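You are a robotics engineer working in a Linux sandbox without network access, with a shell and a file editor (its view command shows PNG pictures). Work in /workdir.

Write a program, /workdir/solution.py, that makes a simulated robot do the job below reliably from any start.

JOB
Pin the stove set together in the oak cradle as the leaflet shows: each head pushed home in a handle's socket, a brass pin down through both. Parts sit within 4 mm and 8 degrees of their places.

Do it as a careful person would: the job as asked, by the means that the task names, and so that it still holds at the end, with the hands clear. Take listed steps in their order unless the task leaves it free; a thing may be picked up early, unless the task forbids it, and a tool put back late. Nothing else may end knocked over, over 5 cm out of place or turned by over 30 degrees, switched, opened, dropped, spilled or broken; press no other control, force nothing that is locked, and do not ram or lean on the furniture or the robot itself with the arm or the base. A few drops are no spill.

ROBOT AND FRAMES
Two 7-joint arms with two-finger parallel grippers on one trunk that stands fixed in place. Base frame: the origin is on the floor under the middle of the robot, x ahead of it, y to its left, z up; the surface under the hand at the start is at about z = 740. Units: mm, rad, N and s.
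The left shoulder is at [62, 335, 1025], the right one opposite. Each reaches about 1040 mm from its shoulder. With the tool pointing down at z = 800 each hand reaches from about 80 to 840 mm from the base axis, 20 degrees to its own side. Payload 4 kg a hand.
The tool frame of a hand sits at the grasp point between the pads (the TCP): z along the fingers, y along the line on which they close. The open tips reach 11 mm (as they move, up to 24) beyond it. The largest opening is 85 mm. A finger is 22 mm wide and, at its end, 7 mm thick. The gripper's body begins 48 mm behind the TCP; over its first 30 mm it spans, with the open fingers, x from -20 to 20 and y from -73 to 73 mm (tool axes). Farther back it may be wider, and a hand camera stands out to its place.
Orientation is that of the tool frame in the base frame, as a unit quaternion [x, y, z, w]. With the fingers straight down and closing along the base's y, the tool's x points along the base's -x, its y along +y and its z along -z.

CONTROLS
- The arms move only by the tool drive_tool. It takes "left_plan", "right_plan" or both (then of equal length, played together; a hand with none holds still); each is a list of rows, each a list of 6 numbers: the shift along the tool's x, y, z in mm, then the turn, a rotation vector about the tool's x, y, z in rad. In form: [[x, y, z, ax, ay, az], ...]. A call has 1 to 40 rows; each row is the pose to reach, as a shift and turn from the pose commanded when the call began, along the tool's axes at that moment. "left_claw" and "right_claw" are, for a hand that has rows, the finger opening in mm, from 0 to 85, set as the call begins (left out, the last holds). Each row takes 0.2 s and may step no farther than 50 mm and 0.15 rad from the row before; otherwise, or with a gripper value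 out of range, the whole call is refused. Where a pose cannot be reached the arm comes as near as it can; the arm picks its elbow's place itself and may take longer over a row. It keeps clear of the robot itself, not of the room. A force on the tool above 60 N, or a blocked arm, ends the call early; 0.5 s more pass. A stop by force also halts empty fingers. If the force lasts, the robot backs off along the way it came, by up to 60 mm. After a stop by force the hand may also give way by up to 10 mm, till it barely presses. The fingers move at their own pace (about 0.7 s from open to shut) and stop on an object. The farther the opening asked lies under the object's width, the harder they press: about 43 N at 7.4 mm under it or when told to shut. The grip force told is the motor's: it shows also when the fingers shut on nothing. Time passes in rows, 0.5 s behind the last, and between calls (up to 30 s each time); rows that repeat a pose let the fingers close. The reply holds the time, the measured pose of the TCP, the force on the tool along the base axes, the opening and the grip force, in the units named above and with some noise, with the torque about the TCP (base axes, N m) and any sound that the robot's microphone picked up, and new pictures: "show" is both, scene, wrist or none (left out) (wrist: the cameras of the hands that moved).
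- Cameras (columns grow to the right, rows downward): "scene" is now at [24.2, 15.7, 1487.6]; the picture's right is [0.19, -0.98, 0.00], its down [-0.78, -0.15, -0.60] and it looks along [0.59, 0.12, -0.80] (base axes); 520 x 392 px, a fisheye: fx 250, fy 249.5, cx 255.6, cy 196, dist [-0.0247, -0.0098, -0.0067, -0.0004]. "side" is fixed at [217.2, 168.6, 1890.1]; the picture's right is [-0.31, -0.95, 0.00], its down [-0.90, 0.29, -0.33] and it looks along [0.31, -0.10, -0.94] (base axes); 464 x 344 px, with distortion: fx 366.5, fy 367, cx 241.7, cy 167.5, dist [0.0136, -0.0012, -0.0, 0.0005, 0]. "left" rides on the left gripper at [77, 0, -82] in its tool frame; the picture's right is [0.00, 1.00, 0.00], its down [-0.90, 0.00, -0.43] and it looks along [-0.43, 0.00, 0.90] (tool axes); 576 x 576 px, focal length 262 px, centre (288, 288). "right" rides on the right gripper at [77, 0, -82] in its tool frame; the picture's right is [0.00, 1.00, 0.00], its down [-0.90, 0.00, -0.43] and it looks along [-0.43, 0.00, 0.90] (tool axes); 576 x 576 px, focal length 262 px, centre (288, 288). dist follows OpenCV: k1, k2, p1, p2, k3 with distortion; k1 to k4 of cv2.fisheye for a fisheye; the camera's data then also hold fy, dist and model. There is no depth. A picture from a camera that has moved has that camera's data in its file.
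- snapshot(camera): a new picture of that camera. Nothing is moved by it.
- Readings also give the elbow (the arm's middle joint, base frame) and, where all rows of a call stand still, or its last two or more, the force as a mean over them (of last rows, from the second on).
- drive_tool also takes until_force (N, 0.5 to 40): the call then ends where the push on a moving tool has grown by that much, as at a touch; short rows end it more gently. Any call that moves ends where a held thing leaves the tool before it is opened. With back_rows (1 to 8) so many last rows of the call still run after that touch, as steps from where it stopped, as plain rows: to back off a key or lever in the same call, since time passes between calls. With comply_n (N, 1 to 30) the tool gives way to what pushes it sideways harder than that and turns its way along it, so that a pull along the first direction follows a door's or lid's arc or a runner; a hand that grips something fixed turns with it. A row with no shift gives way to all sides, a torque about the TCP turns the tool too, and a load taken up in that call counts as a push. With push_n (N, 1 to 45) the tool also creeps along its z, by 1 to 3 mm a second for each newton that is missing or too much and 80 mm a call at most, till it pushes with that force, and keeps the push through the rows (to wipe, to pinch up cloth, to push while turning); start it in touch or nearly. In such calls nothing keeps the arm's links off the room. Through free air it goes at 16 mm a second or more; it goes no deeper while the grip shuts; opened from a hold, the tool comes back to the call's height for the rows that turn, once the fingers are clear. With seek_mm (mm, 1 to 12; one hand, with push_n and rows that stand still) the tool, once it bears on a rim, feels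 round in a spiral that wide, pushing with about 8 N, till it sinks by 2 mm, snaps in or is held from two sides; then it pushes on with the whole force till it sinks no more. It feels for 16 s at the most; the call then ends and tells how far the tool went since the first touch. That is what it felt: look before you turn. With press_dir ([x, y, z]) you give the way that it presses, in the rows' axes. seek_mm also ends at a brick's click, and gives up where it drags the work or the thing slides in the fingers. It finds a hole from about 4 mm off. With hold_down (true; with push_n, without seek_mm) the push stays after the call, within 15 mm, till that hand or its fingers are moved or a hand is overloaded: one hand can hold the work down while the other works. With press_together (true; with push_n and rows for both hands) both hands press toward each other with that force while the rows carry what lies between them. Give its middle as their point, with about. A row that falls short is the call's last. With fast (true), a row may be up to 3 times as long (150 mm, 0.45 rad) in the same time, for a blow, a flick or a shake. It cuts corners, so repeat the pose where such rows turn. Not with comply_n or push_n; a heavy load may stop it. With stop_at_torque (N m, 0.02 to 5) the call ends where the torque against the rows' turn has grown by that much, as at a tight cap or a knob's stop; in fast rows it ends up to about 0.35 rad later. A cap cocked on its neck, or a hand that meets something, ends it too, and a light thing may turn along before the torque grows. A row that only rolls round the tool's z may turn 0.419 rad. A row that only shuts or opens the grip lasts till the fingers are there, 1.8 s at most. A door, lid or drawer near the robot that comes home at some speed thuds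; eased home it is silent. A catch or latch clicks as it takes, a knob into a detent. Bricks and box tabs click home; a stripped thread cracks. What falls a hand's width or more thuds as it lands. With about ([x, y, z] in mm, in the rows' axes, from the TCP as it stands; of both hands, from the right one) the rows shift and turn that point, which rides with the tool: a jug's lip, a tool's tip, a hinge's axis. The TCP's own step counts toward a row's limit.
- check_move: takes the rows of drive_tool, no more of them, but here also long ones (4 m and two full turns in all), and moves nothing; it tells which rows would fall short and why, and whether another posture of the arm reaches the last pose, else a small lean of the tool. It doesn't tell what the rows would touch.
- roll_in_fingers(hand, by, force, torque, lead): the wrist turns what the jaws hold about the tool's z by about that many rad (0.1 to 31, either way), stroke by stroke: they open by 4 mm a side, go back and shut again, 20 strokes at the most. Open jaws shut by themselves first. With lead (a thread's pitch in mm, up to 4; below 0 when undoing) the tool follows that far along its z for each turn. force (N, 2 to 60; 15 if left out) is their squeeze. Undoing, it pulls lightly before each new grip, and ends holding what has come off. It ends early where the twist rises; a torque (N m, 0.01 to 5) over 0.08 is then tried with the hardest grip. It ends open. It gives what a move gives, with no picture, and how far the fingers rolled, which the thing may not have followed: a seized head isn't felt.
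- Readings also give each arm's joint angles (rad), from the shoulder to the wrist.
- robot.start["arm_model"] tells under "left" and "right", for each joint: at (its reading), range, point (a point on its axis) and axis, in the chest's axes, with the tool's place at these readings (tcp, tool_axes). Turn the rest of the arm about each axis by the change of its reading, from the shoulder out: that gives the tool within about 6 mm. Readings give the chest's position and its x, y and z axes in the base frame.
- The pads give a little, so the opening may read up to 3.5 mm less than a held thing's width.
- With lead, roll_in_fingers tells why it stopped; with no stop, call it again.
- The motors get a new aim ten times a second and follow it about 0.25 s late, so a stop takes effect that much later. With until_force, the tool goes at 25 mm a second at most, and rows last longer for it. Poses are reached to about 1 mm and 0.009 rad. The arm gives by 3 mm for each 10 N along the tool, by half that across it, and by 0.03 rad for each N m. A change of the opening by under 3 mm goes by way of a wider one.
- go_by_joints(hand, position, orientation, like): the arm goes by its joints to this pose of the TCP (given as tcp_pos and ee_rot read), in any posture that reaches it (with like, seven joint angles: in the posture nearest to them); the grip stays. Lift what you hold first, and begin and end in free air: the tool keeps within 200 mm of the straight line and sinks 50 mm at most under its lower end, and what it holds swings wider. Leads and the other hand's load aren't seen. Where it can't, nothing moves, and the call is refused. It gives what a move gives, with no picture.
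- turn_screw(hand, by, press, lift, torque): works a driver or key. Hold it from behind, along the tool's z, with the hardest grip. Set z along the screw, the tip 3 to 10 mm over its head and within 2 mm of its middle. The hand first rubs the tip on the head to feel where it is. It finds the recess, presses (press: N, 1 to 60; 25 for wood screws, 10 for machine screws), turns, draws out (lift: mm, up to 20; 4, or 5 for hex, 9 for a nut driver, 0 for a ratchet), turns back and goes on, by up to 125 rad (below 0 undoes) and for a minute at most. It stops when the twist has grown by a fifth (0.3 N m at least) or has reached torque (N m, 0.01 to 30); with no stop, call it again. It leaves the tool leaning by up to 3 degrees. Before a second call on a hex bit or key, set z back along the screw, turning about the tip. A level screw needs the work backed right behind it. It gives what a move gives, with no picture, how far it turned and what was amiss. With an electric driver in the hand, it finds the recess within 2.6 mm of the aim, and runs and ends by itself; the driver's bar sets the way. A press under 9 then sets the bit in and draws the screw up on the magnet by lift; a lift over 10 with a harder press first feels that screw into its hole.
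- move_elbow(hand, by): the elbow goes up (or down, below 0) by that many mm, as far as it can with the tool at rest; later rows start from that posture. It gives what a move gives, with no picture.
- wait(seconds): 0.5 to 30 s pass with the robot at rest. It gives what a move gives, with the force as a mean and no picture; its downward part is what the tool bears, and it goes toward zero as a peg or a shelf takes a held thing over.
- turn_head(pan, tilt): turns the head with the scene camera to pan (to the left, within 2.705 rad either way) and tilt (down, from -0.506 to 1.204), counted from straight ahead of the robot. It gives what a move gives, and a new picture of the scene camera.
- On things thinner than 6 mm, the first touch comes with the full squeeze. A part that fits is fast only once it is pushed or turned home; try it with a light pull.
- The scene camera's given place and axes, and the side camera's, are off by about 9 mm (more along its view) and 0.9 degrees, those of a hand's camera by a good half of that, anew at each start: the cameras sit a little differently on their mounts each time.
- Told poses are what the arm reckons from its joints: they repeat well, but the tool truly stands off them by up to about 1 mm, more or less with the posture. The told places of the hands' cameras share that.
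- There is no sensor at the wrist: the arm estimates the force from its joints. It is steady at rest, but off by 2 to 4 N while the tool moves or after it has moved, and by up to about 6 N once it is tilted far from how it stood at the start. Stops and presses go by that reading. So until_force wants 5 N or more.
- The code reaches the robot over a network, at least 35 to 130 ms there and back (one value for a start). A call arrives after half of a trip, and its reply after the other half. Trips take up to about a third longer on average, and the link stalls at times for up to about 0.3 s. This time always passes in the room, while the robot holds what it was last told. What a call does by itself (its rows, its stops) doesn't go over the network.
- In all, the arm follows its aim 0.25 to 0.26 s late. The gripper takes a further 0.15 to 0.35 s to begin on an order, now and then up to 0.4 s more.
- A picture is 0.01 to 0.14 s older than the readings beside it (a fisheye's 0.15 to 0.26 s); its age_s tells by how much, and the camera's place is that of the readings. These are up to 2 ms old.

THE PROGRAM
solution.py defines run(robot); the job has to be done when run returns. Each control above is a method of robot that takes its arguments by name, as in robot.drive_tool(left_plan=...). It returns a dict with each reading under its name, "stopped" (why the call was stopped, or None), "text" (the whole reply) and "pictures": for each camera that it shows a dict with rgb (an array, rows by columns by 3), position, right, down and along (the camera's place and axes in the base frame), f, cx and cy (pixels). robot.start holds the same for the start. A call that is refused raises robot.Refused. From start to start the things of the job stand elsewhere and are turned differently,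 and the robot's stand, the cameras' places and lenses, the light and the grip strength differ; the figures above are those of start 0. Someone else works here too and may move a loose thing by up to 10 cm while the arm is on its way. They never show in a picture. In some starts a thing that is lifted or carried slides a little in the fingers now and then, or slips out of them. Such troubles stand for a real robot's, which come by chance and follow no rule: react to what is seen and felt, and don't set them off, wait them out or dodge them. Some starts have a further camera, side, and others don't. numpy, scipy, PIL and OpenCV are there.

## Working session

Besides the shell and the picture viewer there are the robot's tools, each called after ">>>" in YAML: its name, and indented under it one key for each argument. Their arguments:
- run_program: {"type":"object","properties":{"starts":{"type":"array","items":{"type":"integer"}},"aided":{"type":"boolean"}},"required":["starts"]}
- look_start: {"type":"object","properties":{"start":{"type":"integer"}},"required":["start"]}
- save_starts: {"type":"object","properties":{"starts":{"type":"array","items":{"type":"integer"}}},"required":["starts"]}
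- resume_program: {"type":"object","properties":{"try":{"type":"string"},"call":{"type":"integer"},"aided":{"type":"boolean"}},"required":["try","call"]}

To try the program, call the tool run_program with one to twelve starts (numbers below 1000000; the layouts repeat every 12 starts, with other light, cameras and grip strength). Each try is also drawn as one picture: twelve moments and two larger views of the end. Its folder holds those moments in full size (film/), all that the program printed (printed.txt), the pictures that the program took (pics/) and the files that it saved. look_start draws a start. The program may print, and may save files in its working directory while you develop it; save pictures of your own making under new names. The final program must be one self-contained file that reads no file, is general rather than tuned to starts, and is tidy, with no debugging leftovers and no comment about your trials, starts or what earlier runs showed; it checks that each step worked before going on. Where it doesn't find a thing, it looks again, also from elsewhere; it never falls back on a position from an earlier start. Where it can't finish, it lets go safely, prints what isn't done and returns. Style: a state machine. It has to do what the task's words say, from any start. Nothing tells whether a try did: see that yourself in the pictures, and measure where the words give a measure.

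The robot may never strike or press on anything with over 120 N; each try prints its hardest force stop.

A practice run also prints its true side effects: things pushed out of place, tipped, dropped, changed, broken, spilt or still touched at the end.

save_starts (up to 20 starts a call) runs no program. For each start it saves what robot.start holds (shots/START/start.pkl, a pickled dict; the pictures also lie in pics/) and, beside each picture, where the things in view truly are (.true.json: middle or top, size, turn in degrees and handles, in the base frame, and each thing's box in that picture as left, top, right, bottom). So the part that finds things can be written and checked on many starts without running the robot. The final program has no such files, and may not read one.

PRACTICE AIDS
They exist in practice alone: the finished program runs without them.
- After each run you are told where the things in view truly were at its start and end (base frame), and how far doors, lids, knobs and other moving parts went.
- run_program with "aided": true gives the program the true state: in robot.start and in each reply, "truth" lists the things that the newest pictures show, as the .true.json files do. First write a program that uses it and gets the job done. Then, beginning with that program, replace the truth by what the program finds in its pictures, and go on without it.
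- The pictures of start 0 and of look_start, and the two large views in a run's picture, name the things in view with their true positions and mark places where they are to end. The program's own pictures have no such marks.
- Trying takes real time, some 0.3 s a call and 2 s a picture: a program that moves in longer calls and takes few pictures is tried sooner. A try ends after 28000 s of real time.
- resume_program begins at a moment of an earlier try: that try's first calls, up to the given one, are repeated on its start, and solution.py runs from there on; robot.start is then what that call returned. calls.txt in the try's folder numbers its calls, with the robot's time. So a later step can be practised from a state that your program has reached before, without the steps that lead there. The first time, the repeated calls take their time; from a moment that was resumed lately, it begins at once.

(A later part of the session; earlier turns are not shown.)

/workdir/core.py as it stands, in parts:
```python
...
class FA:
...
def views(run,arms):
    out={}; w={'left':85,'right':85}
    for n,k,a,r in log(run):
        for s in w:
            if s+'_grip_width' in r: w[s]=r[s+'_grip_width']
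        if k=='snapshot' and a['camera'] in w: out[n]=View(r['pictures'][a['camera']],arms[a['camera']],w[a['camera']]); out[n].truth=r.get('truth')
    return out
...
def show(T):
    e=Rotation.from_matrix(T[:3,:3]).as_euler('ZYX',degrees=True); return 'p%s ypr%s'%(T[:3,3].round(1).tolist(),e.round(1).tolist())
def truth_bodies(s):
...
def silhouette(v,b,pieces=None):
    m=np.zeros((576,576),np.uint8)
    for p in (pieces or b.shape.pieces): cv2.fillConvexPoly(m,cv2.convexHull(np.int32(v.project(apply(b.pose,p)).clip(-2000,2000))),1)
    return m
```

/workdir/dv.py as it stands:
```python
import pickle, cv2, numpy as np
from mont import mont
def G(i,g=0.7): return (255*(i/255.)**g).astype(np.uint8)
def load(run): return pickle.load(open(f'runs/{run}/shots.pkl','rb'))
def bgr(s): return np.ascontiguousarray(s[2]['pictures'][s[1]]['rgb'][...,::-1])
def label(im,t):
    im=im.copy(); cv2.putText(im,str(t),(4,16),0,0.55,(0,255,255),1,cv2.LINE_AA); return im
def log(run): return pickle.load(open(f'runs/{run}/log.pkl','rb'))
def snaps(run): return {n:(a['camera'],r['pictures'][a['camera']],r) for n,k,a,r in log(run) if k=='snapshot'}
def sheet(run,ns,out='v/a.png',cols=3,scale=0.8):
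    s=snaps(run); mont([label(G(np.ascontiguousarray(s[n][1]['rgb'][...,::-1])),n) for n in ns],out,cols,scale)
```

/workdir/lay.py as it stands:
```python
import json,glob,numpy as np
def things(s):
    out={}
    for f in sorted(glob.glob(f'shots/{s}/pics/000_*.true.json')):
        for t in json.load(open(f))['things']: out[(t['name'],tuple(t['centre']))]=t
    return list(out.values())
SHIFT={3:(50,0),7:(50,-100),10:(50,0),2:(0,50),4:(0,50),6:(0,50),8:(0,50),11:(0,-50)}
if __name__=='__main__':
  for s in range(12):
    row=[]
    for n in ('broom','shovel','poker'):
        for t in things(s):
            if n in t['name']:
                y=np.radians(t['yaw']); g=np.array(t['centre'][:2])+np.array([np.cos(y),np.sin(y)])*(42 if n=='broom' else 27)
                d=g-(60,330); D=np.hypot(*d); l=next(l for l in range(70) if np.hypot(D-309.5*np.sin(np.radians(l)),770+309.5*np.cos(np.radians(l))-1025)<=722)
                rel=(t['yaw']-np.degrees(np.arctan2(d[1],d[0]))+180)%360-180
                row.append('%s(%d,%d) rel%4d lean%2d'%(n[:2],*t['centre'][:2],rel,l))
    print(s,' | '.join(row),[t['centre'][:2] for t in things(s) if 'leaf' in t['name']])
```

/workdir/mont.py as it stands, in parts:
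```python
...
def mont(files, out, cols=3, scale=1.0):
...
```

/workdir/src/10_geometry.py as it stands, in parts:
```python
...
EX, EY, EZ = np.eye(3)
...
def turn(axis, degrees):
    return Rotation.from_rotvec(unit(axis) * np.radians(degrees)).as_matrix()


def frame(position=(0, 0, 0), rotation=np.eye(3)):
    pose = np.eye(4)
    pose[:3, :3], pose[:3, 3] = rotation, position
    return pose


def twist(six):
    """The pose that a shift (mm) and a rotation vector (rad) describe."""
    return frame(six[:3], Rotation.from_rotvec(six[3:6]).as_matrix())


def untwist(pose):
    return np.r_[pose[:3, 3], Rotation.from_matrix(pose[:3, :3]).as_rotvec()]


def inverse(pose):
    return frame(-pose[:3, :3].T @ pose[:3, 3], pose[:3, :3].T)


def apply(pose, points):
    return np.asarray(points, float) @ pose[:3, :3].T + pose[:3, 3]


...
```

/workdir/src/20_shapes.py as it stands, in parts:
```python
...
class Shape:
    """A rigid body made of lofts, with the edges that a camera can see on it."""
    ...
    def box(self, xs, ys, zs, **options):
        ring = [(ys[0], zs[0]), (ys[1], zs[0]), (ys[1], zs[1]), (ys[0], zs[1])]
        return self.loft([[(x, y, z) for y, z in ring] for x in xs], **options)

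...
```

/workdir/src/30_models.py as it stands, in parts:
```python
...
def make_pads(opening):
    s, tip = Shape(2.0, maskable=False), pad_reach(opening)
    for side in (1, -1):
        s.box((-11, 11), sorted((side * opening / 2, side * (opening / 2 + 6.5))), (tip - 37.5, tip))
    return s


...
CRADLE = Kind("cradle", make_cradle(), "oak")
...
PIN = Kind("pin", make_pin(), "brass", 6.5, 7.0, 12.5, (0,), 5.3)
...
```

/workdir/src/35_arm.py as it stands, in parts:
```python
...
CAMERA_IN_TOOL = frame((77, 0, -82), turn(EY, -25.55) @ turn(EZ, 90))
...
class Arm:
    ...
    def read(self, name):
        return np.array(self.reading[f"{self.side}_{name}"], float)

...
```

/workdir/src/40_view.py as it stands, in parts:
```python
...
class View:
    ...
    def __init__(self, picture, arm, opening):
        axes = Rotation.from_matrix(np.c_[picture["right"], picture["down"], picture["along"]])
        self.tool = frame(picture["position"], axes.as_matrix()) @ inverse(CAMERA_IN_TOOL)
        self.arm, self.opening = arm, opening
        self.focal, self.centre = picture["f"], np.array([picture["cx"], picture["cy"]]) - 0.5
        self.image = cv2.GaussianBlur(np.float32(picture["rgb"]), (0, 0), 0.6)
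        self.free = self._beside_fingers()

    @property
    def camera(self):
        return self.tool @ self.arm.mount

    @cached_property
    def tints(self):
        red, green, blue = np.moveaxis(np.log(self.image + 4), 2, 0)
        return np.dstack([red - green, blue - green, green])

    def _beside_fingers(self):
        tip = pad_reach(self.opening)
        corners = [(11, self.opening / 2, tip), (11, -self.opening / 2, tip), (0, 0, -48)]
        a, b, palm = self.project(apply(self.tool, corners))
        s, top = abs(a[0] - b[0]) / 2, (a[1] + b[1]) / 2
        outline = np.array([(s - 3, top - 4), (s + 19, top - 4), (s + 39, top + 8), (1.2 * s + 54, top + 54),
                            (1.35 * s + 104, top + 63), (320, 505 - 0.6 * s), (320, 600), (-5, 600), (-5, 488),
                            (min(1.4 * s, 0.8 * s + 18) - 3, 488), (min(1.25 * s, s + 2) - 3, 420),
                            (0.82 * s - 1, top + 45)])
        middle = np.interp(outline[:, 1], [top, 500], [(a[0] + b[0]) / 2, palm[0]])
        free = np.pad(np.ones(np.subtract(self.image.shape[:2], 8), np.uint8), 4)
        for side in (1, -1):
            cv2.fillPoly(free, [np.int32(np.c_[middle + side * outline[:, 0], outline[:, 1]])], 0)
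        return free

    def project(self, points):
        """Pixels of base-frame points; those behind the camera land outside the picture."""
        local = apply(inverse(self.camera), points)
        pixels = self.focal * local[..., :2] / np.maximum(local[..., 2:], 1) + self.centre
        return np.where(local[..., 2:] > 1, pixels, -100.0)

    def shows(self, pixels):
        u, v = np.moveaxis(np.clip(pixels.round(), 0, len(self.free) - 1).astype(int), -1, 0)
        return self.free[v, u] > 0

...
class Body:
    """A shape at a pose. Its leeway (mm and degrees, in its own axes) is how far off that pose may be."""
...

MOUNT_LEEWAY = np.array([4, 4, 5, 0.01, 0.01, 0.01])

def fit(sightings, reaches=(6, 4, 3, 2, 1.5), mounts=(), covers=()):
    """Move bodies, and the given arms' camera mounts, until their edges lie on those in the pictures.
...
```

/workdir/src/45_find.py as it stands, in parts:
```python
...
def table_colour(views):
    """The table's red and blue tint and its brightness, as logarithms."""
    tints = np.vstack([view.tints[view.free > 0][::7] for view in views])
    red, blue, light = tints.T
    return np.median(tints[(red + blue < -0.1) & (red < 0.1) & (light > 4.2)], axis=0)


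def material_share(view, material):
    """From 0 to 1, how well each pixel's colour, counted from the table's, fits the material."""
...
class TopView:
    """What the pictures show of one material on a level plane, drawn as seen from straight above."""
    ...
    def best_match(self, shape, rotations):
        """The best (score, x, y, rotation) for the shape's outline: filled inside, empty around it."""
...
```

View /workdir/v/a.png

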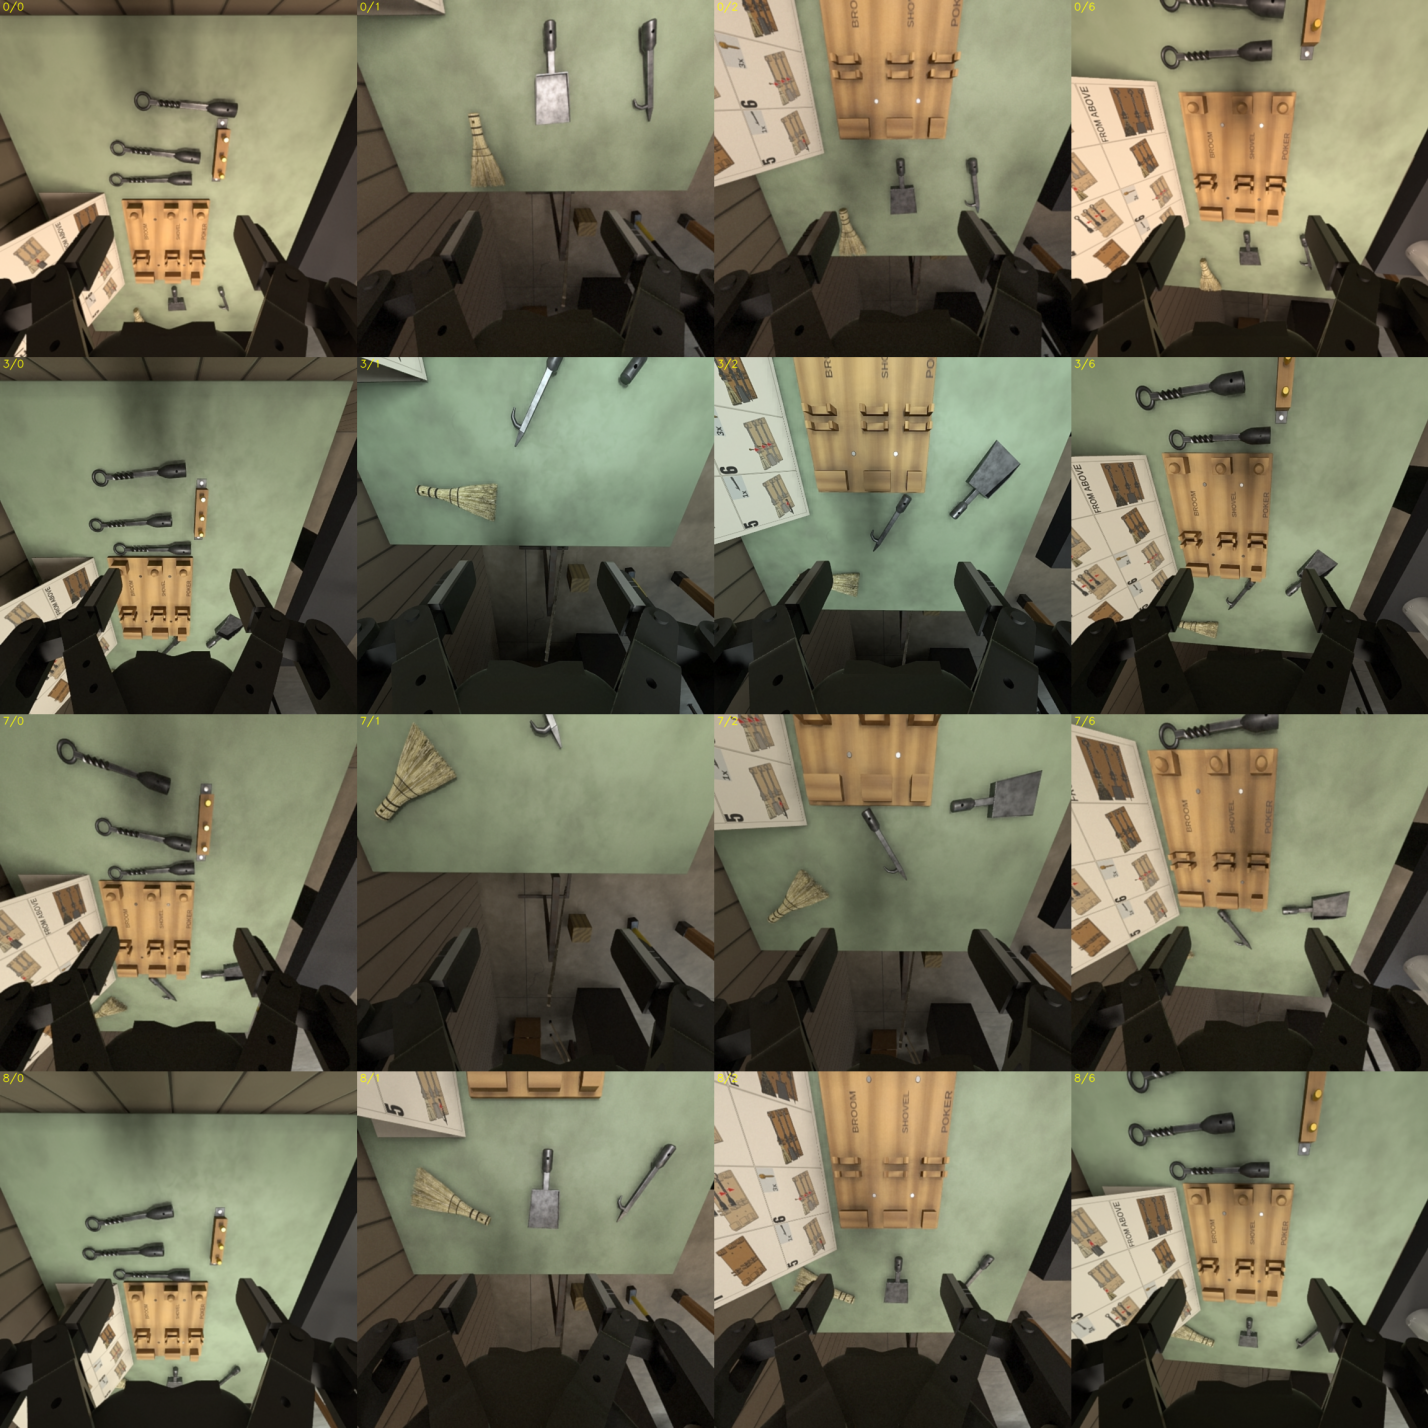

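```bash
cd /workdir && python3 - <<'E'
import re
p='src/40_view.py'; s=open(p).read()
s=s.replace("MOUNT_LEEWAY = np.array([4, 4, 5, 0.01, 0.01, 0.01])","MOUNT_LEEWAY = np.array([4, 4, 8, 0.01, 0.01, 0.01])")
s=s.replace("""        self.free = self._beside_fingers()

""","""
""").replace("    def _beside_fingers(self):\n","    @cached_property\n    def free(self):\n        \"\"\"The pixels that the hand's own fingers leave free.\"\"\"\n")
open(p,'w').write(s)
E
cat > t13.py <<'E'
from core import *
from lay import SHIFT
import time
def six(a): return (untwist(inverse(CAMERA_IN_TOOL)@a.mount)*[1,1,1,1e3,1e3,1e3]).round(1).tolist()
for s in range(12):
    A={'left':FA('left'),'right':FA('right')}; V=list(views(f'009_start{s}',A).values())
    dx,dy=SHIFT.get(s,(0,0))
    for a in A.values():
        mine=[v for v in V[2:] if v.arm is a]; res=[]; t=time.time()
        for z in (-14,-7,0,7,14):
            a.mount=CAMERA_IN_TOOL@frame((0,0,z))
            pads=[(Body(make_pads(v.opening),v.tool),v) for v in mine]
            fit(pads,(14,10,6,4,2,1.5),mounts=[a])
            res.append((np.mean([b.support for b,_ in pads]),a.mount,six(a)))
        best=max(res,key=lambda r:r[0]); a.mount=best[1]
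        print(s,a.side[0],[round(r[0],2) for r in res],best[2],'%.1fs'%(time.time()-t))
    for v in V: v.__dict__.pop('free',None)
    c=Body(CRADLE.shape,frame((638.1+dx,88.9+dy,740)),(1,1,0.3,0.02,0.02,.3))
    fit([(c,v) for v in V[2:]],(10,8,6,4,3,2,1.5,1.5),mounts=list(A.values()))
    print('   ',show(c.pose),round(c.support,2),[six(a) for a in A.values()])
E
python3 t13.py
```

```text
0 l [np.float64(0.35), np.float64(0.54), np.float64(0.43), np.float64(0.46), np.float64(0.51)] [0.0, -1.0, -5.1, -0.8, -4.3, 22.4] 0.2s
0 r [np.float64(0.21), np.float64(0.51), np.float64(0.5), np.float64(0.39), np.float64(0.37)] [-0.7, -3.3, -3.5, 5.6, 2.6, -24.2] 0.2s
    p[638.2, 88.7, 739.9] ypr[0.0, -0.0, 0.0] 0.92 [[-3.8, 0.5, 1.0, 3.5, -1.2, 4.3], [3.2, -1.3, 1.6, 4.8, 2.7, -1.3]]
1 l [np.float64(0.38), np.float64(0.54), np.float64(0.86), np.float64(0.55), np.float64(0.65)] [-1.6, 3.1, 2.1, -0.3, -0.7, -6.6] 0.2s
1 r [np.float64(0.27), np.float64(0.51), np.float64(0.45), np.float64(0.43), np.float64(0.52)] [-0.6, 1.0, 12.9, -0.6, -7.9, 17.6] 0.2s
    p[638.5, 88.1, 740.3] ypr[-0.1, -0.0, -0.0] 0.89 [[-2.0, 0.9, 2.1, -8.0, -0.6, -5.2], [-2.3, 4.7, 3.5, -4.4, -6.8, 1.4]]
2 l [np.float64(0.3), np.float64(0.42), np.float64(0.54), np.float64(0.42), np.float64(0.35)] [0.8, 0.2, -1.5, -2.1, -2.6, -15.7] 0.2s
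2 r [np.float64(0.3), np.float64(0.34), np.float64(0.54), np.float64(0.64), np.float64(0.48)] [0.5, -5.2, 5.5, 13.5, -15.1, -4.4] 0.2s
    p[637.0, 138.3, 740.6] ypr[0.1, 0.0, -0.0] 0.9 [[3.8, 0.3, 3.2, -6.6, 0.7, -4.5], [-1.5, -6.4, 4.8, -1.5, 0.0, -10.1]]
3 l [np.float64(0.38), np.float64(0.39), np.float64(0.43), np.float64(0.64), np.float64(0.62)] [0.1, 2.4, 9.7, -2.0, -5.4, -3.9] 0.2s
3 r [np.float64(0.84), np.float64(0.62), np.float64(0.45), np.float64(0.36), np.float64(0.31)] [2.0, -1.7, -11.8, 1.7, -0.7, -3.7] 0.2s
    p[687.6, 90.6, 739.6] ypr[-0.2, -0.0, 0.0] 0.92 [[0.0, 4.6, 4.8, -6.1, -7.7, -2.1], [2.7, -1.4, -11.6, 6.5, -4.8, 1.1]]
4 l [np.float64(0.79), np.float64(0.73), np.float64(0.52), np.float64(0.52), np.float64(0.49)] [0.1, 1.3, -12.9, -6.2, 1.1, 4.7] 0.2s
4 r [np.float64(0.47), np.float64(0.52), np.float64(0.87), np.float64(0.59), np.float64(0.4)] [0.8, 1.8, -2.5, 1.9, -0.2, -10.9] 0.2s
    p[638.3, 138.5, 740.4] ypr[-0.1, 0.0, -0.0] 0.9 [[0.9, 0.7, -13.1, -2.8, -0.7, 5.0], [1.4, 1.7, -2.1, 5.4, -2.0, -12.2]]
5 l [np.float64(0.41), np.float64(0.44), np.float64(0.64), np.float64(0.32), np.float64(0.29)] [-2.2, 3.7, -4.3, 5.6, 0.2, 12.0] 0.2s
5 r [np.float64(0.62), np.float64(0.59), np.float64(0.62), np.float64(0.63), np.float64(0.62)] [-0.4, 2.2, 8.0, 3.1, -7.6, -30.0] 0.2s
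    p[637.2, 89.8, 739.8] ypr[-0.3, -0.0, 0.0] 0.92 [[-3.6, 4.4, -6.3, 6.3, -0.0, -1.3], [3.5, 3.5, -3.9, 5.9, 0.9, 3.9]]
6 l [np.float64(0.32), np.float64(0.35), np.float64(0.44), np.float64(0.58), np.float64(0.53)] [-0.4, -0.3, 8.9, 2.6, 4.4, 48.0] 0.2s
6 r [np.float64(0.55), np.float64(0.84), np.float64(0.75), np.float64(0.65), np.float64(0.52)] [-1.0, 3.8, -7.3, -2.4, -2.8, -2.3] 0.2s
    p[638.2, 139.4, 739.8] ypr[-0.2, 0.0, 0.0] 0.83 [[-1.5, -2.7, 11.6, -8.8, -4.8, 2.5], [-1.3, 3.9, -7.7, -1.3, -3.7, 2.0]]
7 l [np.float64(0.32), np.float64(0.35), np.float64(0.36), np.float64(0.44), np.float64(0.41)] [-2.7, -0.5, 6.7, 1.5, -6.3, 9.7] 0.2s
7 r [np.float64(0.53), np.float64(0.82), np.float64(0.83), np.float64(0.53), np.float64(0.39)] [0.8, -1.9, -4.5, -4.2, 2.0, -11.6] 0.2s
    p[688.3, -11.6, 739.9] ypr[-0.6, 0.0, 0.0] 0.81 [[-6.0, 0.2, 12.7, 4.3, -6.8, 2.1], [3.1, -4.6, -6.2, -7.9, -6.2, -4.3]]
8 l [np.float64(0.54), np.float64(0.48), np.float64(0.47), np.float64(0.51), np.float64(0.43)] [1.5, 1.1, -15.4, -4.7, 17.6, 24.6] 0.2s
8 r [np.float64(0.36), np.float64(0.5), np.float64(0.46), np.float64(0.39), np.float64(0.5)] [0.6, 0.1, 11.0, 0.4, 6.6, -13.8] 0.2s
    p[638.1, 140.2, 739.3] ypr[-0.1, 0.0, 0.0] 0.84 [[4.8, 4.0, -12.2, -0.2, -1.3, 1.8], [2.4, 1.8, 3.7, -10.5, 0.6, 5.0]]
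9 l [np.float64(0.26), np.float64(0.36), np.float64(0.47), np.float64(0.69), np.float64(0.55)] [-2.6, -3.0, 4.5, 2.0, -1.4, 5.9] 0.2s
9 r [np.float64(0.18), np.float64(0.11), np.float64(0.21), np.float64(0.29), np.float64(0.43)] [0.6, -1.1, 13.6, -1.0, -1.6, -39.9] 0.2s
    p[638.3, 89.0, 739.4] ypr[-0.2, 0.0, -0.0] 0.88 [[-3.3, -3.9, 6.2, 1.6, -1.9, -4.1], [2.5, -3.1, 15.4, -1.1, 10.3, 2.2]]
10 l [np.float64(0.27), np.float64(0.5), np.float64(0.51), np.float64(0.39), np.float64(0.41)] [0.0, -2.1, -4.6, 8.2, -2.5, 23.6] 0.2s
10 r [np.float64(0.57), np.float64(0.59), np.float64(0.63), np.float64(0.52), np.float64(0.48)] [0.4, -1.2, -2.6, 0.9, -11.0, 16.6] 0.2s
    p[687.6, 88.4, 740.4] ypr[-0.0, 0.0, -0.0] 0.92 [[-3.9, -1.7, 0.5, 3.7, -0.5, 2.9], [-5.0, -1.3, -7.2, 9.7, 6.8, -4.4]]
11 l [np.float64(0.3), np.float64(0.47), np.float64(0.85), np.float64(0.57), np.float64(0.43)] [-0.7, 0.8, 1.7, -1.6, -10.8, -8.2] 0.2s
11 r [np.float64(0.21), np.float64(0.37), np.float64(0.49), np.float64(0.56), np.float64(0.36)] [0.8, -5.9, 5.0, 0.1, 16.8, 13.8] 0.2s
    p[637.7, 39.2, 740.5] ypr[0.0, -0.0, -0.0] 0.91 [[-0.6, -1.0, 1.5, -9.0, -10.9, -9.5], [1.7, -7.7, 4.3, -3.7, 8.7, 3.5]]
```

```bash
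cd /workdir && cat > t13.py <<'E'
from core import *
from lay import SHIFT
import time,copy
def six(a): return (untwist(inverse(CAMERA_IN_TOOL)@a.mount)*[1,1,1,1e3,1e3,1e3]).round(1).tolist()
PLATE=Shape(8.0).box((-113, 147), (-219, 146), (0, 11.9))
rng=np.random.default_rng(0); ims=[]
for s in range(12):
    A={'left':FA('left'),'right':FA('right')}; V=list(views(f'009_start{s}',A).values())
    dx,dy=SHIFT.get(s,(0,0))
    for a in A.values(): a.table_colour=table_colour([v for v in V if v.arm is a])
    T=TopView([V[i] for i in (0,1,2,6)],'oak',752,3)
    sc,x,y,R=T.best_match(CRADLE.shape,[turn(EZ,a) for a in range(-30,31,2)])
    M=[]
    for v in V:
        m=copy.copy(v); m.image=np.repeat(cv2.GaussianBlur(cv2.morphologyEx(np.float32(material_share(v,'oak')),cv2.MORPH_CLOSE,np.ones((9,9))),(0,0),1.5)[...,None]*100,3,2); M.append(m)
    out=[]
    for trial in range(4):
      pert=rng.normal(size=(2,6))*[3,3,6,.005,.005,.005]*(trial>0); p=frame((x,y,740),R)@twist(rng.normal(size=6)*[4,4,0,0,0,.01]*(trial>0))
      for variant in (0,1):
        for a,q in zip(A.values(),pert): a.mount=CAMERA_IN_TOOL@twist(q)
        lee=(15,15,0.3,0.02,0.02,4)
        c=Body(CRADLE.shape,p,lee)
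        if variant:
            b=Body(PLATE,p,lee); fit([(b,v) for v in M[2:]],(30,20,12,8,5),mounts=list(A.values())); c.pose=b.pose
            fit([(c,v) for v in V[2:]],(8,6,4,3,2,1.5),mounts=list(A.values()))
        else: fit([(c,v) for v in V[2:]],(20,16,12,10,8,6,4,3,2,1.5,1.5),mounts=list(A.values()))
        out.append('%.2f'%c.support)
        if trial==0 and variant: first=(show(c.pose),[six(a) for a in A.values()])
    print(s,out[::2],out[1::2],*first)
    if s in (0,7,8): ims+= [np.uint8(M[i].image*2.5) for i in (3,4,8,9)]
mont(ims,'v/a.png',4,0.5)
E
time python3 t13.py
```

```text
0 ['0.92', '0.92', '0.56', '0.56'] ['0.92', '0.92', '0.92', '0.92'] p[638.2, 88.7, 739.9] ypr[0.0, -0.0, 0.0] [[-3.8, 0.4, 1.0, 3.5, -1.2, 4.3], [3.2, -1.3, 1.6, 4.8, 2.7, -1.3]]
1 ['0.89', '0.89', '0.90', '0.89'] ['0.89', '0.89', '0.89', '0.89'] p[638.5, 88.1, 740.3] ypr[-0.1, -0.0, -0.0] [[-2.0, 1.0, 2.2, -7.7, -0.7, -5.1], [-2.3, 4.7, 3.5, -4.3, -6.8, 1.6]]
2 ['0.90', '0.90', '0.90', '0.90'] ['0.90', '0.90', '0.90', '0.90'] p[637.0, 138.3, 740.8] ypr[0.2, 0.0, -0.0] [[3.8, 0.4, 3.0, -6.5, 1.1, -4.8], [-1.5, -6.3, 4.6, -1.4, -0.0, -10.6]]
3 ['0.92', '0.60', '0.92', '0.92'] ['0.92', '0.92', '0.92', '0.92'] p[687.6, 90.6, 739.4] ypr[-0.2, -0.0, 0.0] [[0.2, 4.4, 5.0, -6.3, -8.4, -2.1], [2.7, -1.6, -11.3, 6.4, -4.8, 1.5]]
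4 ['0.90', '0.90', '0.90', '0.90'] ['0.91', '0.90', '0.91', '0.91'] p[638.3, 138.5, 740.4] ypr[-0.1, 0.0, -0.0] [[0.9, 0.8, -13.1, -2.7, -0.8, 5.2], [1.3, 1.8, -2.1, 5.5, -1.9, -12.0]]
5 ['0.92', '0.92', '0.92', '0.92'] ['0.92', '0.92', '0.92', '0.92'] p[637.3, 89.8, 739.6] ypr[-0.4, 0.0, 0.0] [[-3.5, 4.3, -6.1, 6.2, -0.3, -1.1], [3.4, 3.5, -3.8, 6.2, 1.1, 4.1]]
6 ['0.83', '0.83', '0.73', '0.83'] ['0.84', '0.84', '0.84', '0.84'] p[639.0, 138.6, 739.5] ypr[-0.4, 0.0, 0.0] [[-3.7, -3.2, 12.3, -7.2, -0.0, 4.0], [-0.1, 3.8, -7.3, 0.2, -7.1, 5.0]]
7 ['0.80', '0.80', '0.80', '0.80'] ['0.81', '0.81', '0.81', '0.81'] p[688.3, -11.6, 739.8] ypr[-0.7, 0.0, 0.0] [[-5.9, 0.1, 12.8, 4.1, -7.0, 2.4], [3.0, -4.6, -6.1, -8.0, -6.1, -3.7]]
8 ['0.84', '0.84', '0.59', '0.84'] ['0.85', '0.85', '0.85', '0.85'] p[638.1, 140.2, 738.8] ypr[-0.1, 0.0, 0.0] [[4.8, 3.9, -11.7, -0.2, -1.2, 1.8], [2.1, 1.7, 4.0, -10.3, 1.2, 5.1]]
9 ['0.88', '0.88', '0.88', '0.61'] ['0.88', '0.88', '0.88', '0.88'] p[638.3, 89.0, 739.3] ypr[-0.2, 0.0, -0.0] [[-3.2, -4.1, 6.4, 1.5, -2.0, -4.1], [2.5, -3.1, 15.5, -1.2, 10.2, 2.2]]
10 ['0.66', '0.92', '0.66', '0.92'] ['0.92', '0.92', '0.92', '0.92'] p[687.6, 88.4, 740.5] ypr[-0.0, 0.0, -0.0] [[-3.9, -1.6, 0.4, 3.8, -0.6, 3.0], [-5.0, -1.3, -7.2, 9.7, 6.8, -4.3]]
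11 ['0.91', '0.91', '0.91', '0.91'] ['0.91', '0.91', '0.91', '0.91'] p[637.7, 39.2, 740.6] ypr[-0.0, -0.0, -0.0] [[-0.6, -1.0, 1.4, -9.0, -10.9, -9.5], [1.7, -7.7, 4.3, -3.6, 8.8, 3.6]]
real	1m21.911s
user	2m33.862s
sys	0m0.144s
```

```bash
cd /workdir && cat > t14.py <<'E'
from core import *
from lay import SHIFT
import time,copy
def six(a): return (untwist(inverse(CAMERA_IN_TOOL)@a.mount)*[1,1,1,1e3,1e3,1e3]).round(1).tolist()
PLATE=Shape(8.0).box((-113, 147), (-219, 146), (0, 11.9))
ims=[]; cal={}
for s in range(12):
    A={'left':FA('left'),'right':FA('right')}; V=list(views(f'009_start{s}',A).values())
    dx,dy=SHIFT.get(s,(0,0))
    for a in A.values(): a.table_colour=table_colour([v for v in V if v.arm is a])
    M=[]
    for v in V:
        m=copy.copy(v); m.image=np.repeat(cv2.GaussianBlur(cv2.morphologyEx(np.float32(material_share(v,'oak')),cv2.MORPH_CLOSE,np.ones((9,9))),(0,0),1.5)[...,None]*100,3,2); M.append(m)
    p=frame((638+dx,89+dy,740)); lee=(15,15,0.3,0.02,0.02,4)
    c=Body(CRADLE.shape,p,lee);b=Body(PLATE,p,lee); fit([(b,v) for v in M[2:]],(30,20,12,8,5),mounts=list(A.values())); c.pose=b.pose
    for v in V: v.__dict__.pop('free',None)
    fit([(c,v) for v in V[2:]],(8,6,4,3,2,1.5),mounts=list(A.values()))
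    cal[s]=(c.pose,A['left'].mount,A['right'].mount)
    if s not in (0,6,7,8): continue
    print(s,V[0].focal,V[1].focal,V[0].centre,V[1].centre,round(c.support,2))
    for i in range(2,10):
        v=V[i]; f0=v.focal; row=[]
        for k in (0.98,0.99,1,1.01,1.02):
            v.focal=f0*k; b=Body(CRADLE.shape,c.pose,(20,20,20,3,3,3)); fit([(b,v)],(4,3,2,1.5,1.5)); row.append(round(float(b.support),2))
            if k==1: d=(untwist(inverse(c.pose)@b.pose)*[1,1,1,1e3,1e3,1e3]).round(1).tolist()
        v.focal=f0
        print('   ',i,row,d)
pickle.dump(cal,open('cal9.pkl','wb'))
E
OMP_NUM_THREADS=1 python3 t14.py
```

```text
0 262.2 262.2 [287.5 287.5] [287.5 287.5] 0.92
    2 [0.89, 0.9, 0.91, 0.9, 0.9] [-0.1, 0.0, -0.6, 0.2, 1.6, 0.5]
    3 [0.92, 0.91, 0.92, 0.91, 0.91] [-0.1, 0.2, 0.0, 1.6, 0.1, 0.2]
    4 [0.92, 0.94, 0.94, 0.93, 0.92] [-0.0, 0.1, -0.0, 0.3, -2.6, 0.1]
    5 [0.92, 0.93, 0.92, 0.92, 0.9] [0.0, 0.3, 0.2, 1.2, -2.1, 0.4]
    6 [0.94, 0.94, 0.94, 0.94, 0.94] [0.2, 0.5, -0.9, 0.1, -0.6, -0.5]
    7 [0.93, 0.93, 0.93, 0.93, 0.93] [0.1, -0.3, -0.1, 0.8, -1.9, -0.9]
    8 [0.91, 0.92, 0.92, 0.92, 0.9] [0.1, -0.1, 0.2, 0.4, 0.3, -0.1]
    9 [0.94, 0.93, 0.93, 0.93, 0.92] [0.0, -0.2, 0.3, 1.8, -0.2, 0.0]
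6 262.2 262.2 [287.5 287.5] [287.5 287.5] 0.84
    2 [0.95, 0.95, 0.96, 0.96, 0.96] [-0.3, -0.1, -0.4, 6.0, 1.9, -0.2]
    3 [0.94, 0.97, 0.97, 0.94, 0.92] [0.5, -0.3, 0.3, 1.5, -1.3, 0.4]
    4 [0.93, 0.95, 0.96, 0.95, 0.93] [-0.1, -0.2, 0.2, -0.1, 4.6, 0.7]
    5 [0.95, 0.95, 0.95, 0.95, 0.93] [0.0, -0.4, -0.1, -2.9, 1.9, 0.9]
    6 [0.93, 0.93, 0.93, 0.93, 0.93] [-0.1, 0.6, -1.2, -2.0, 1.7, -1.0]
    7 [0.91, 0.95, 0.95, 0.94, 0.9] [-1.5, 0.8, -0.4, -0.8, 3.0, -0.4]
    8 [0.92, 0.94, 0.94, 0.94, 0.92] [0.1, 0.4, -0.1, 1.4, -2.3, -0.8]
    9 [0.93, 0.94, 0.95, 0.95, 0.93] [0.0, 1.5, 0.1, 3.1, 3.8, -0.4]
7 262.2 262.2 [287.5 287.5] [287.5 287.5] 0.81
    2 [0.93, 0.94, 0.94, 0.93, 0.92] [-0.9, -1.0, -0.9, -3.2, -3.1, -0.6]
    3 [0.93, 0.94, 0.95, 0.94, 0.92] [0.2, -0.0, 0.2, -2.0, -2.4, 0.2]
    4 [0.92, 0.93, 0.94, 0.94, 0.92] [0.1, -0.1, -0.4, 0.8, -0.7, -0.3]
    5 [0.93, 0.94, 0.94, 0.94, 0.94] [0.1, -0.2, -0.1, -2.7, 1.7, -0.3]
    6 [0.92, 0.92, 0.93, 0.93, 0.92] [-0.3, -0.0, 0.9, 5.4, -3.7, 0.6]
    7 [0.93, 0.94, 0.94, 0.92, 0.91] [-2.3, 0.6, 0.2, 8.0, -3.3, 0.5]
    8 [0.9, 0.92, 0.92, 0.91, 0.89] [0.1, 0.1, 0.3, 3.5, 3.6, -0.2]
    9 [0.92, 0.92, 0.92, 0.93, 0.92] [-1.3, 2.8, 1.0, -3.1, 6.7, -0.4]
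8 262.2 262.2 [287.5 287.5] [287.5 287.5] 0.85
    2 [0.92, 0.92, 0.93, 0.93, 0.93] [0.1, -0.0, -0.8, 2.9, 4.3, 0.8]
    3 [0.93, 0.95, 0.95, 0.94, 0.92] [0.3, 0.4, 0.3, 0.2, 3.7, 1.2]
    4 [0.93, 0.93, 0.94, 0.94, 0.91] [0.3, 0.0, -0.0, 0.3, 1.6, 0.9]
    5 [0.93, 0.93, 0.93, 0.93, 0.93] [0.5, -0.2, 0.1, 0.8, 3.3, 1.1]
    6 [0.93, 0.93, 0.93, 0.92, 0.92] [0.0, 0.1, 0.1, 2.8, 3.6, -0.8]
    7 [0.9, 0.95, 0.95, 0.94, 0.88] [-1.0, -0.2, -0.7, 3.4, 3.3, -1.3]
    8 [0.91, 0.92, 0.93, 0.93, 0.91] [-0.4, 0.0, -0.1, 0.5, 4.6, -1.8]
    9 [0.91, 0.92, 0.92, 0.93, 0.93] [-0.7, 0.1, -0.1, -0.5, 4.0, -1.8]
```

```bash
cd /workdir && cat > t15.py <<'E'
from core import *
cal=pickle.load(open('cal9.pkl','rb'))
acc={}
for s in range(12):
    A={'left':FA('left'),'right':FA('right')}; A['left'].mount,A['right'].mount=cal[s][1:]; V=list(views(f'009_start{s}',A).values())
    for a in A.values(): a.table_colour=table_colour([v for v in V if v.arm is a])
    B=truth_bodies(s); c=Body(CRADLE.shape,cal[s][0]); c.kind=CRADLE
    for b in B:
        if b.kind is not PIN: b.leeway=np.r_[8,8,1,np.radians([2,1,6])]; fit([(b,V[i]) for i in (0,1,2,6)])
    for i in (0,1,2,3,6,7):
        v=V[i]; t=v.tints-v.arm.table_colour; allm=np.zeros((576,576),np.uint8)
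        for b in B+[c]:
            m=silhouette(v,b); allm|=m
            if b.kind is PIN: m=silhouette(v,b,b.shape.pieces[:2])
            m=cv2.erode(m,np.ones((3,3)))&v.free
            if m.sum()>20: acc.setdefault(b.kind.name,[]).append(t[m>0][::3])
        tab=np.zeros((576,576),np.uint8); P=v.project(apply(c.pose,[(-250,-600,0),(150,-600,0),(150,450,0),(-250,450,0)]))
        g=np.array([(x,y,0) for x in range(-200,150,6) for y in range(-600,450,6) if not (x<-90 and -450<y<-270)]); p=v.project(apply(c.pose,g)); ok=v.shows(p); p=p[ok].round().astype(int)
        ok=cv2.dilate(allm,np.ones((7,7)))[p[:,1],p[:,0]]==0; acc.setdefault('table',[]).append(t[p[ok,1],p[ok,0]])
    print(s,[a.table_colour.round(2).tolist() for a in A.values()])
for k,v in acc.items():
    v=np.vstack(v); q=(0.2,2,10,50,90,98,99.8); print(k,len(v)); 
    for j,n in enumerate(('red','blue','light')): print('   ',n,np.percentile(v[:,j],q).round(2).tolist())
    print('    r+b',np.percentile(v[:,0]+v[:,1],q).round(2).tolist())
E
OMP_NUM_THREADS=1 python3 t15.py
```

```text
0 [[-0.029999999329447746, -0.25, 4.96999979019165], [0.019999999552965164, -0.30000001192092896, 5.110000133514404]]
1 [[-0.029999999329447746, -0.28999999165534973, 4.989999771118164], [-0.05999999865889549, -0.30000001192092896, 5.0]]
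2 [[-0.05999999865889549, -0.25, 4.880000114440918], [-0.03999999910593033, -0.25999999046325684, 4.920000076293945]]
3 [[-0.17000000178813934, -0.20999999344348907, 5.090000152587891], [-0.07999999821186066, -0.25999999046325684, 4.940000057220459]]
4 [[-0.07000000029802322, -0.28999999165534973, 5.019999980926514], [0.0, -0.33000001311302185, 5.010000228881836]]
5 [[-0.07999999821186066, -0.23000000417232513, 5.0], [-0.019999999552965164, -0.25, 4.929999828338623]]
6 [[-0.05000000074505806, -0.30000001192092896, 4.940000057220459], [0.0, -0.3100000023841858, 4.900000095367432]]
7 [[-0.07999999821186066, -0.25999999046325684, 4.840000152587891], [-0.05999999865889549, -0.27000001072883606, 4.96999979019165]]
8 [[-0.07000000029802322, -0.23000000417232513, 5.0], [-0.07999999821186066, -0.25, 5.03000020980835]]
9 [[-0.07999999821186066, -0.25, 4.900000095367432], [-0.07999999821186066, -0.2800000011920929, 4.820000171661377]]
10 [[-0.07000000029802322, -0.30000001192092896, 4.889999866485596], [-0.09000000357627869, -0.30000001192092896, 4.809999942779541]]
11 [[-0.10000000149011612, -0.20000000298023224, 4.820000171661377], [-0.09000000357627869, -0.2199999988079071, 4.869999885559082]]
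handle 41705
    red [-0.05, -0.01, 0.03, 0.09, 0.13, 0.17, 0.26]
    blue [-0.26, -0.11, -0.01, 0.16, 0.22, 0.23, 0.25]
    light [-2.4, -1.99, -1.69, -1.16, -0.53, -0.14, 0.18]
    r+b [-0.23, -0.09, 0.02, 0.26, 0.32, 0.35, 0.39]
poker 16154
    red [-0.07, -0.03, -0.0, 0.08, 0.11, 0.14, 0.35]
    blue [-0.25, -0.09, -0.01, 0.17, 0.22, 0.23, 0.26]
    light [-2.4, -1.51, -1.2, -0.76, -0.02, 0.3, 0.49]
    r+b [-0.18, -0.09, -0.0, 0.26, 0.32, 0.33, 0.35]
pin 1493
    red [-0.02, 0.05, 0.12, 0.33, 0.44, 0.51, 0.56]
    blue [-1.91, -1.58, -1.17, -0.6, -0.13, 0.18, 0.26]
    light [-1.04, -0.94, -0.83, -0.31, 0.47, 0.61, 0.64]
    r+b [-1.47, -1.13, -0.76, -0.28, 0.1, 0.24, 0.33]
shovel 57795
    red [-0.09, -0.04, 0.01, 0.09, 0.12, 0.19, 0.36]
    blue [-0.22, -0.12, 0.01, 0.2, 0.23, 0.24, 0.26]
    light [-2.66, -2.11, -1.29, -0.72, 0.12, 0.42, 0.54]
    r+b [-0.18, -0.08, 0.03, 0.3, 0.33, 0.34, 0.39]
cradle 1138660
    red [0.11, 0.3, 0.32, 0.35, 0.39, 0.56, 0.69]
    blue [-0.97, -0.63, -0.27, -0.21, -0.16, -0.1, 0.11]
    light [-2.14, -1.46, -0.75, -0.19, 0.04, 0.14, 0.22]
    r+b [-0.36, -0.09, 0.09, 0.14, 0.19, 0.24, 0.32]
table 215951
    red [-0.02, -0.02, -0.01, 0.0, 0.01, 0.02, 0.22]
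    blue [-0.21, -0.03, -0.02, 0.0, 0.02, 0.03, 0.04]
    light [-2.14, -0.57, -0.25, 0.01, 0.17, 0.24, 0.3]
    r+b [-0.08, -0.04, -0.02, 0.0, 0.03, 0.04, 0.18]
broom 40559
    red [0.0, 0.08, 0.14, 0.17, 0.19, 0.22, 0.28]
    blue [-0.45, -0.28, -0.18, -0.09, -0.04, 0.0, 0.1]
    light [-2.14, -1.43, -0.59, -0.11, 0.16, 0.27, 0.37]
    r+b [-0.23, -0.09, -0.0, 0.07, 0.12, 0.15, 0.25]
```

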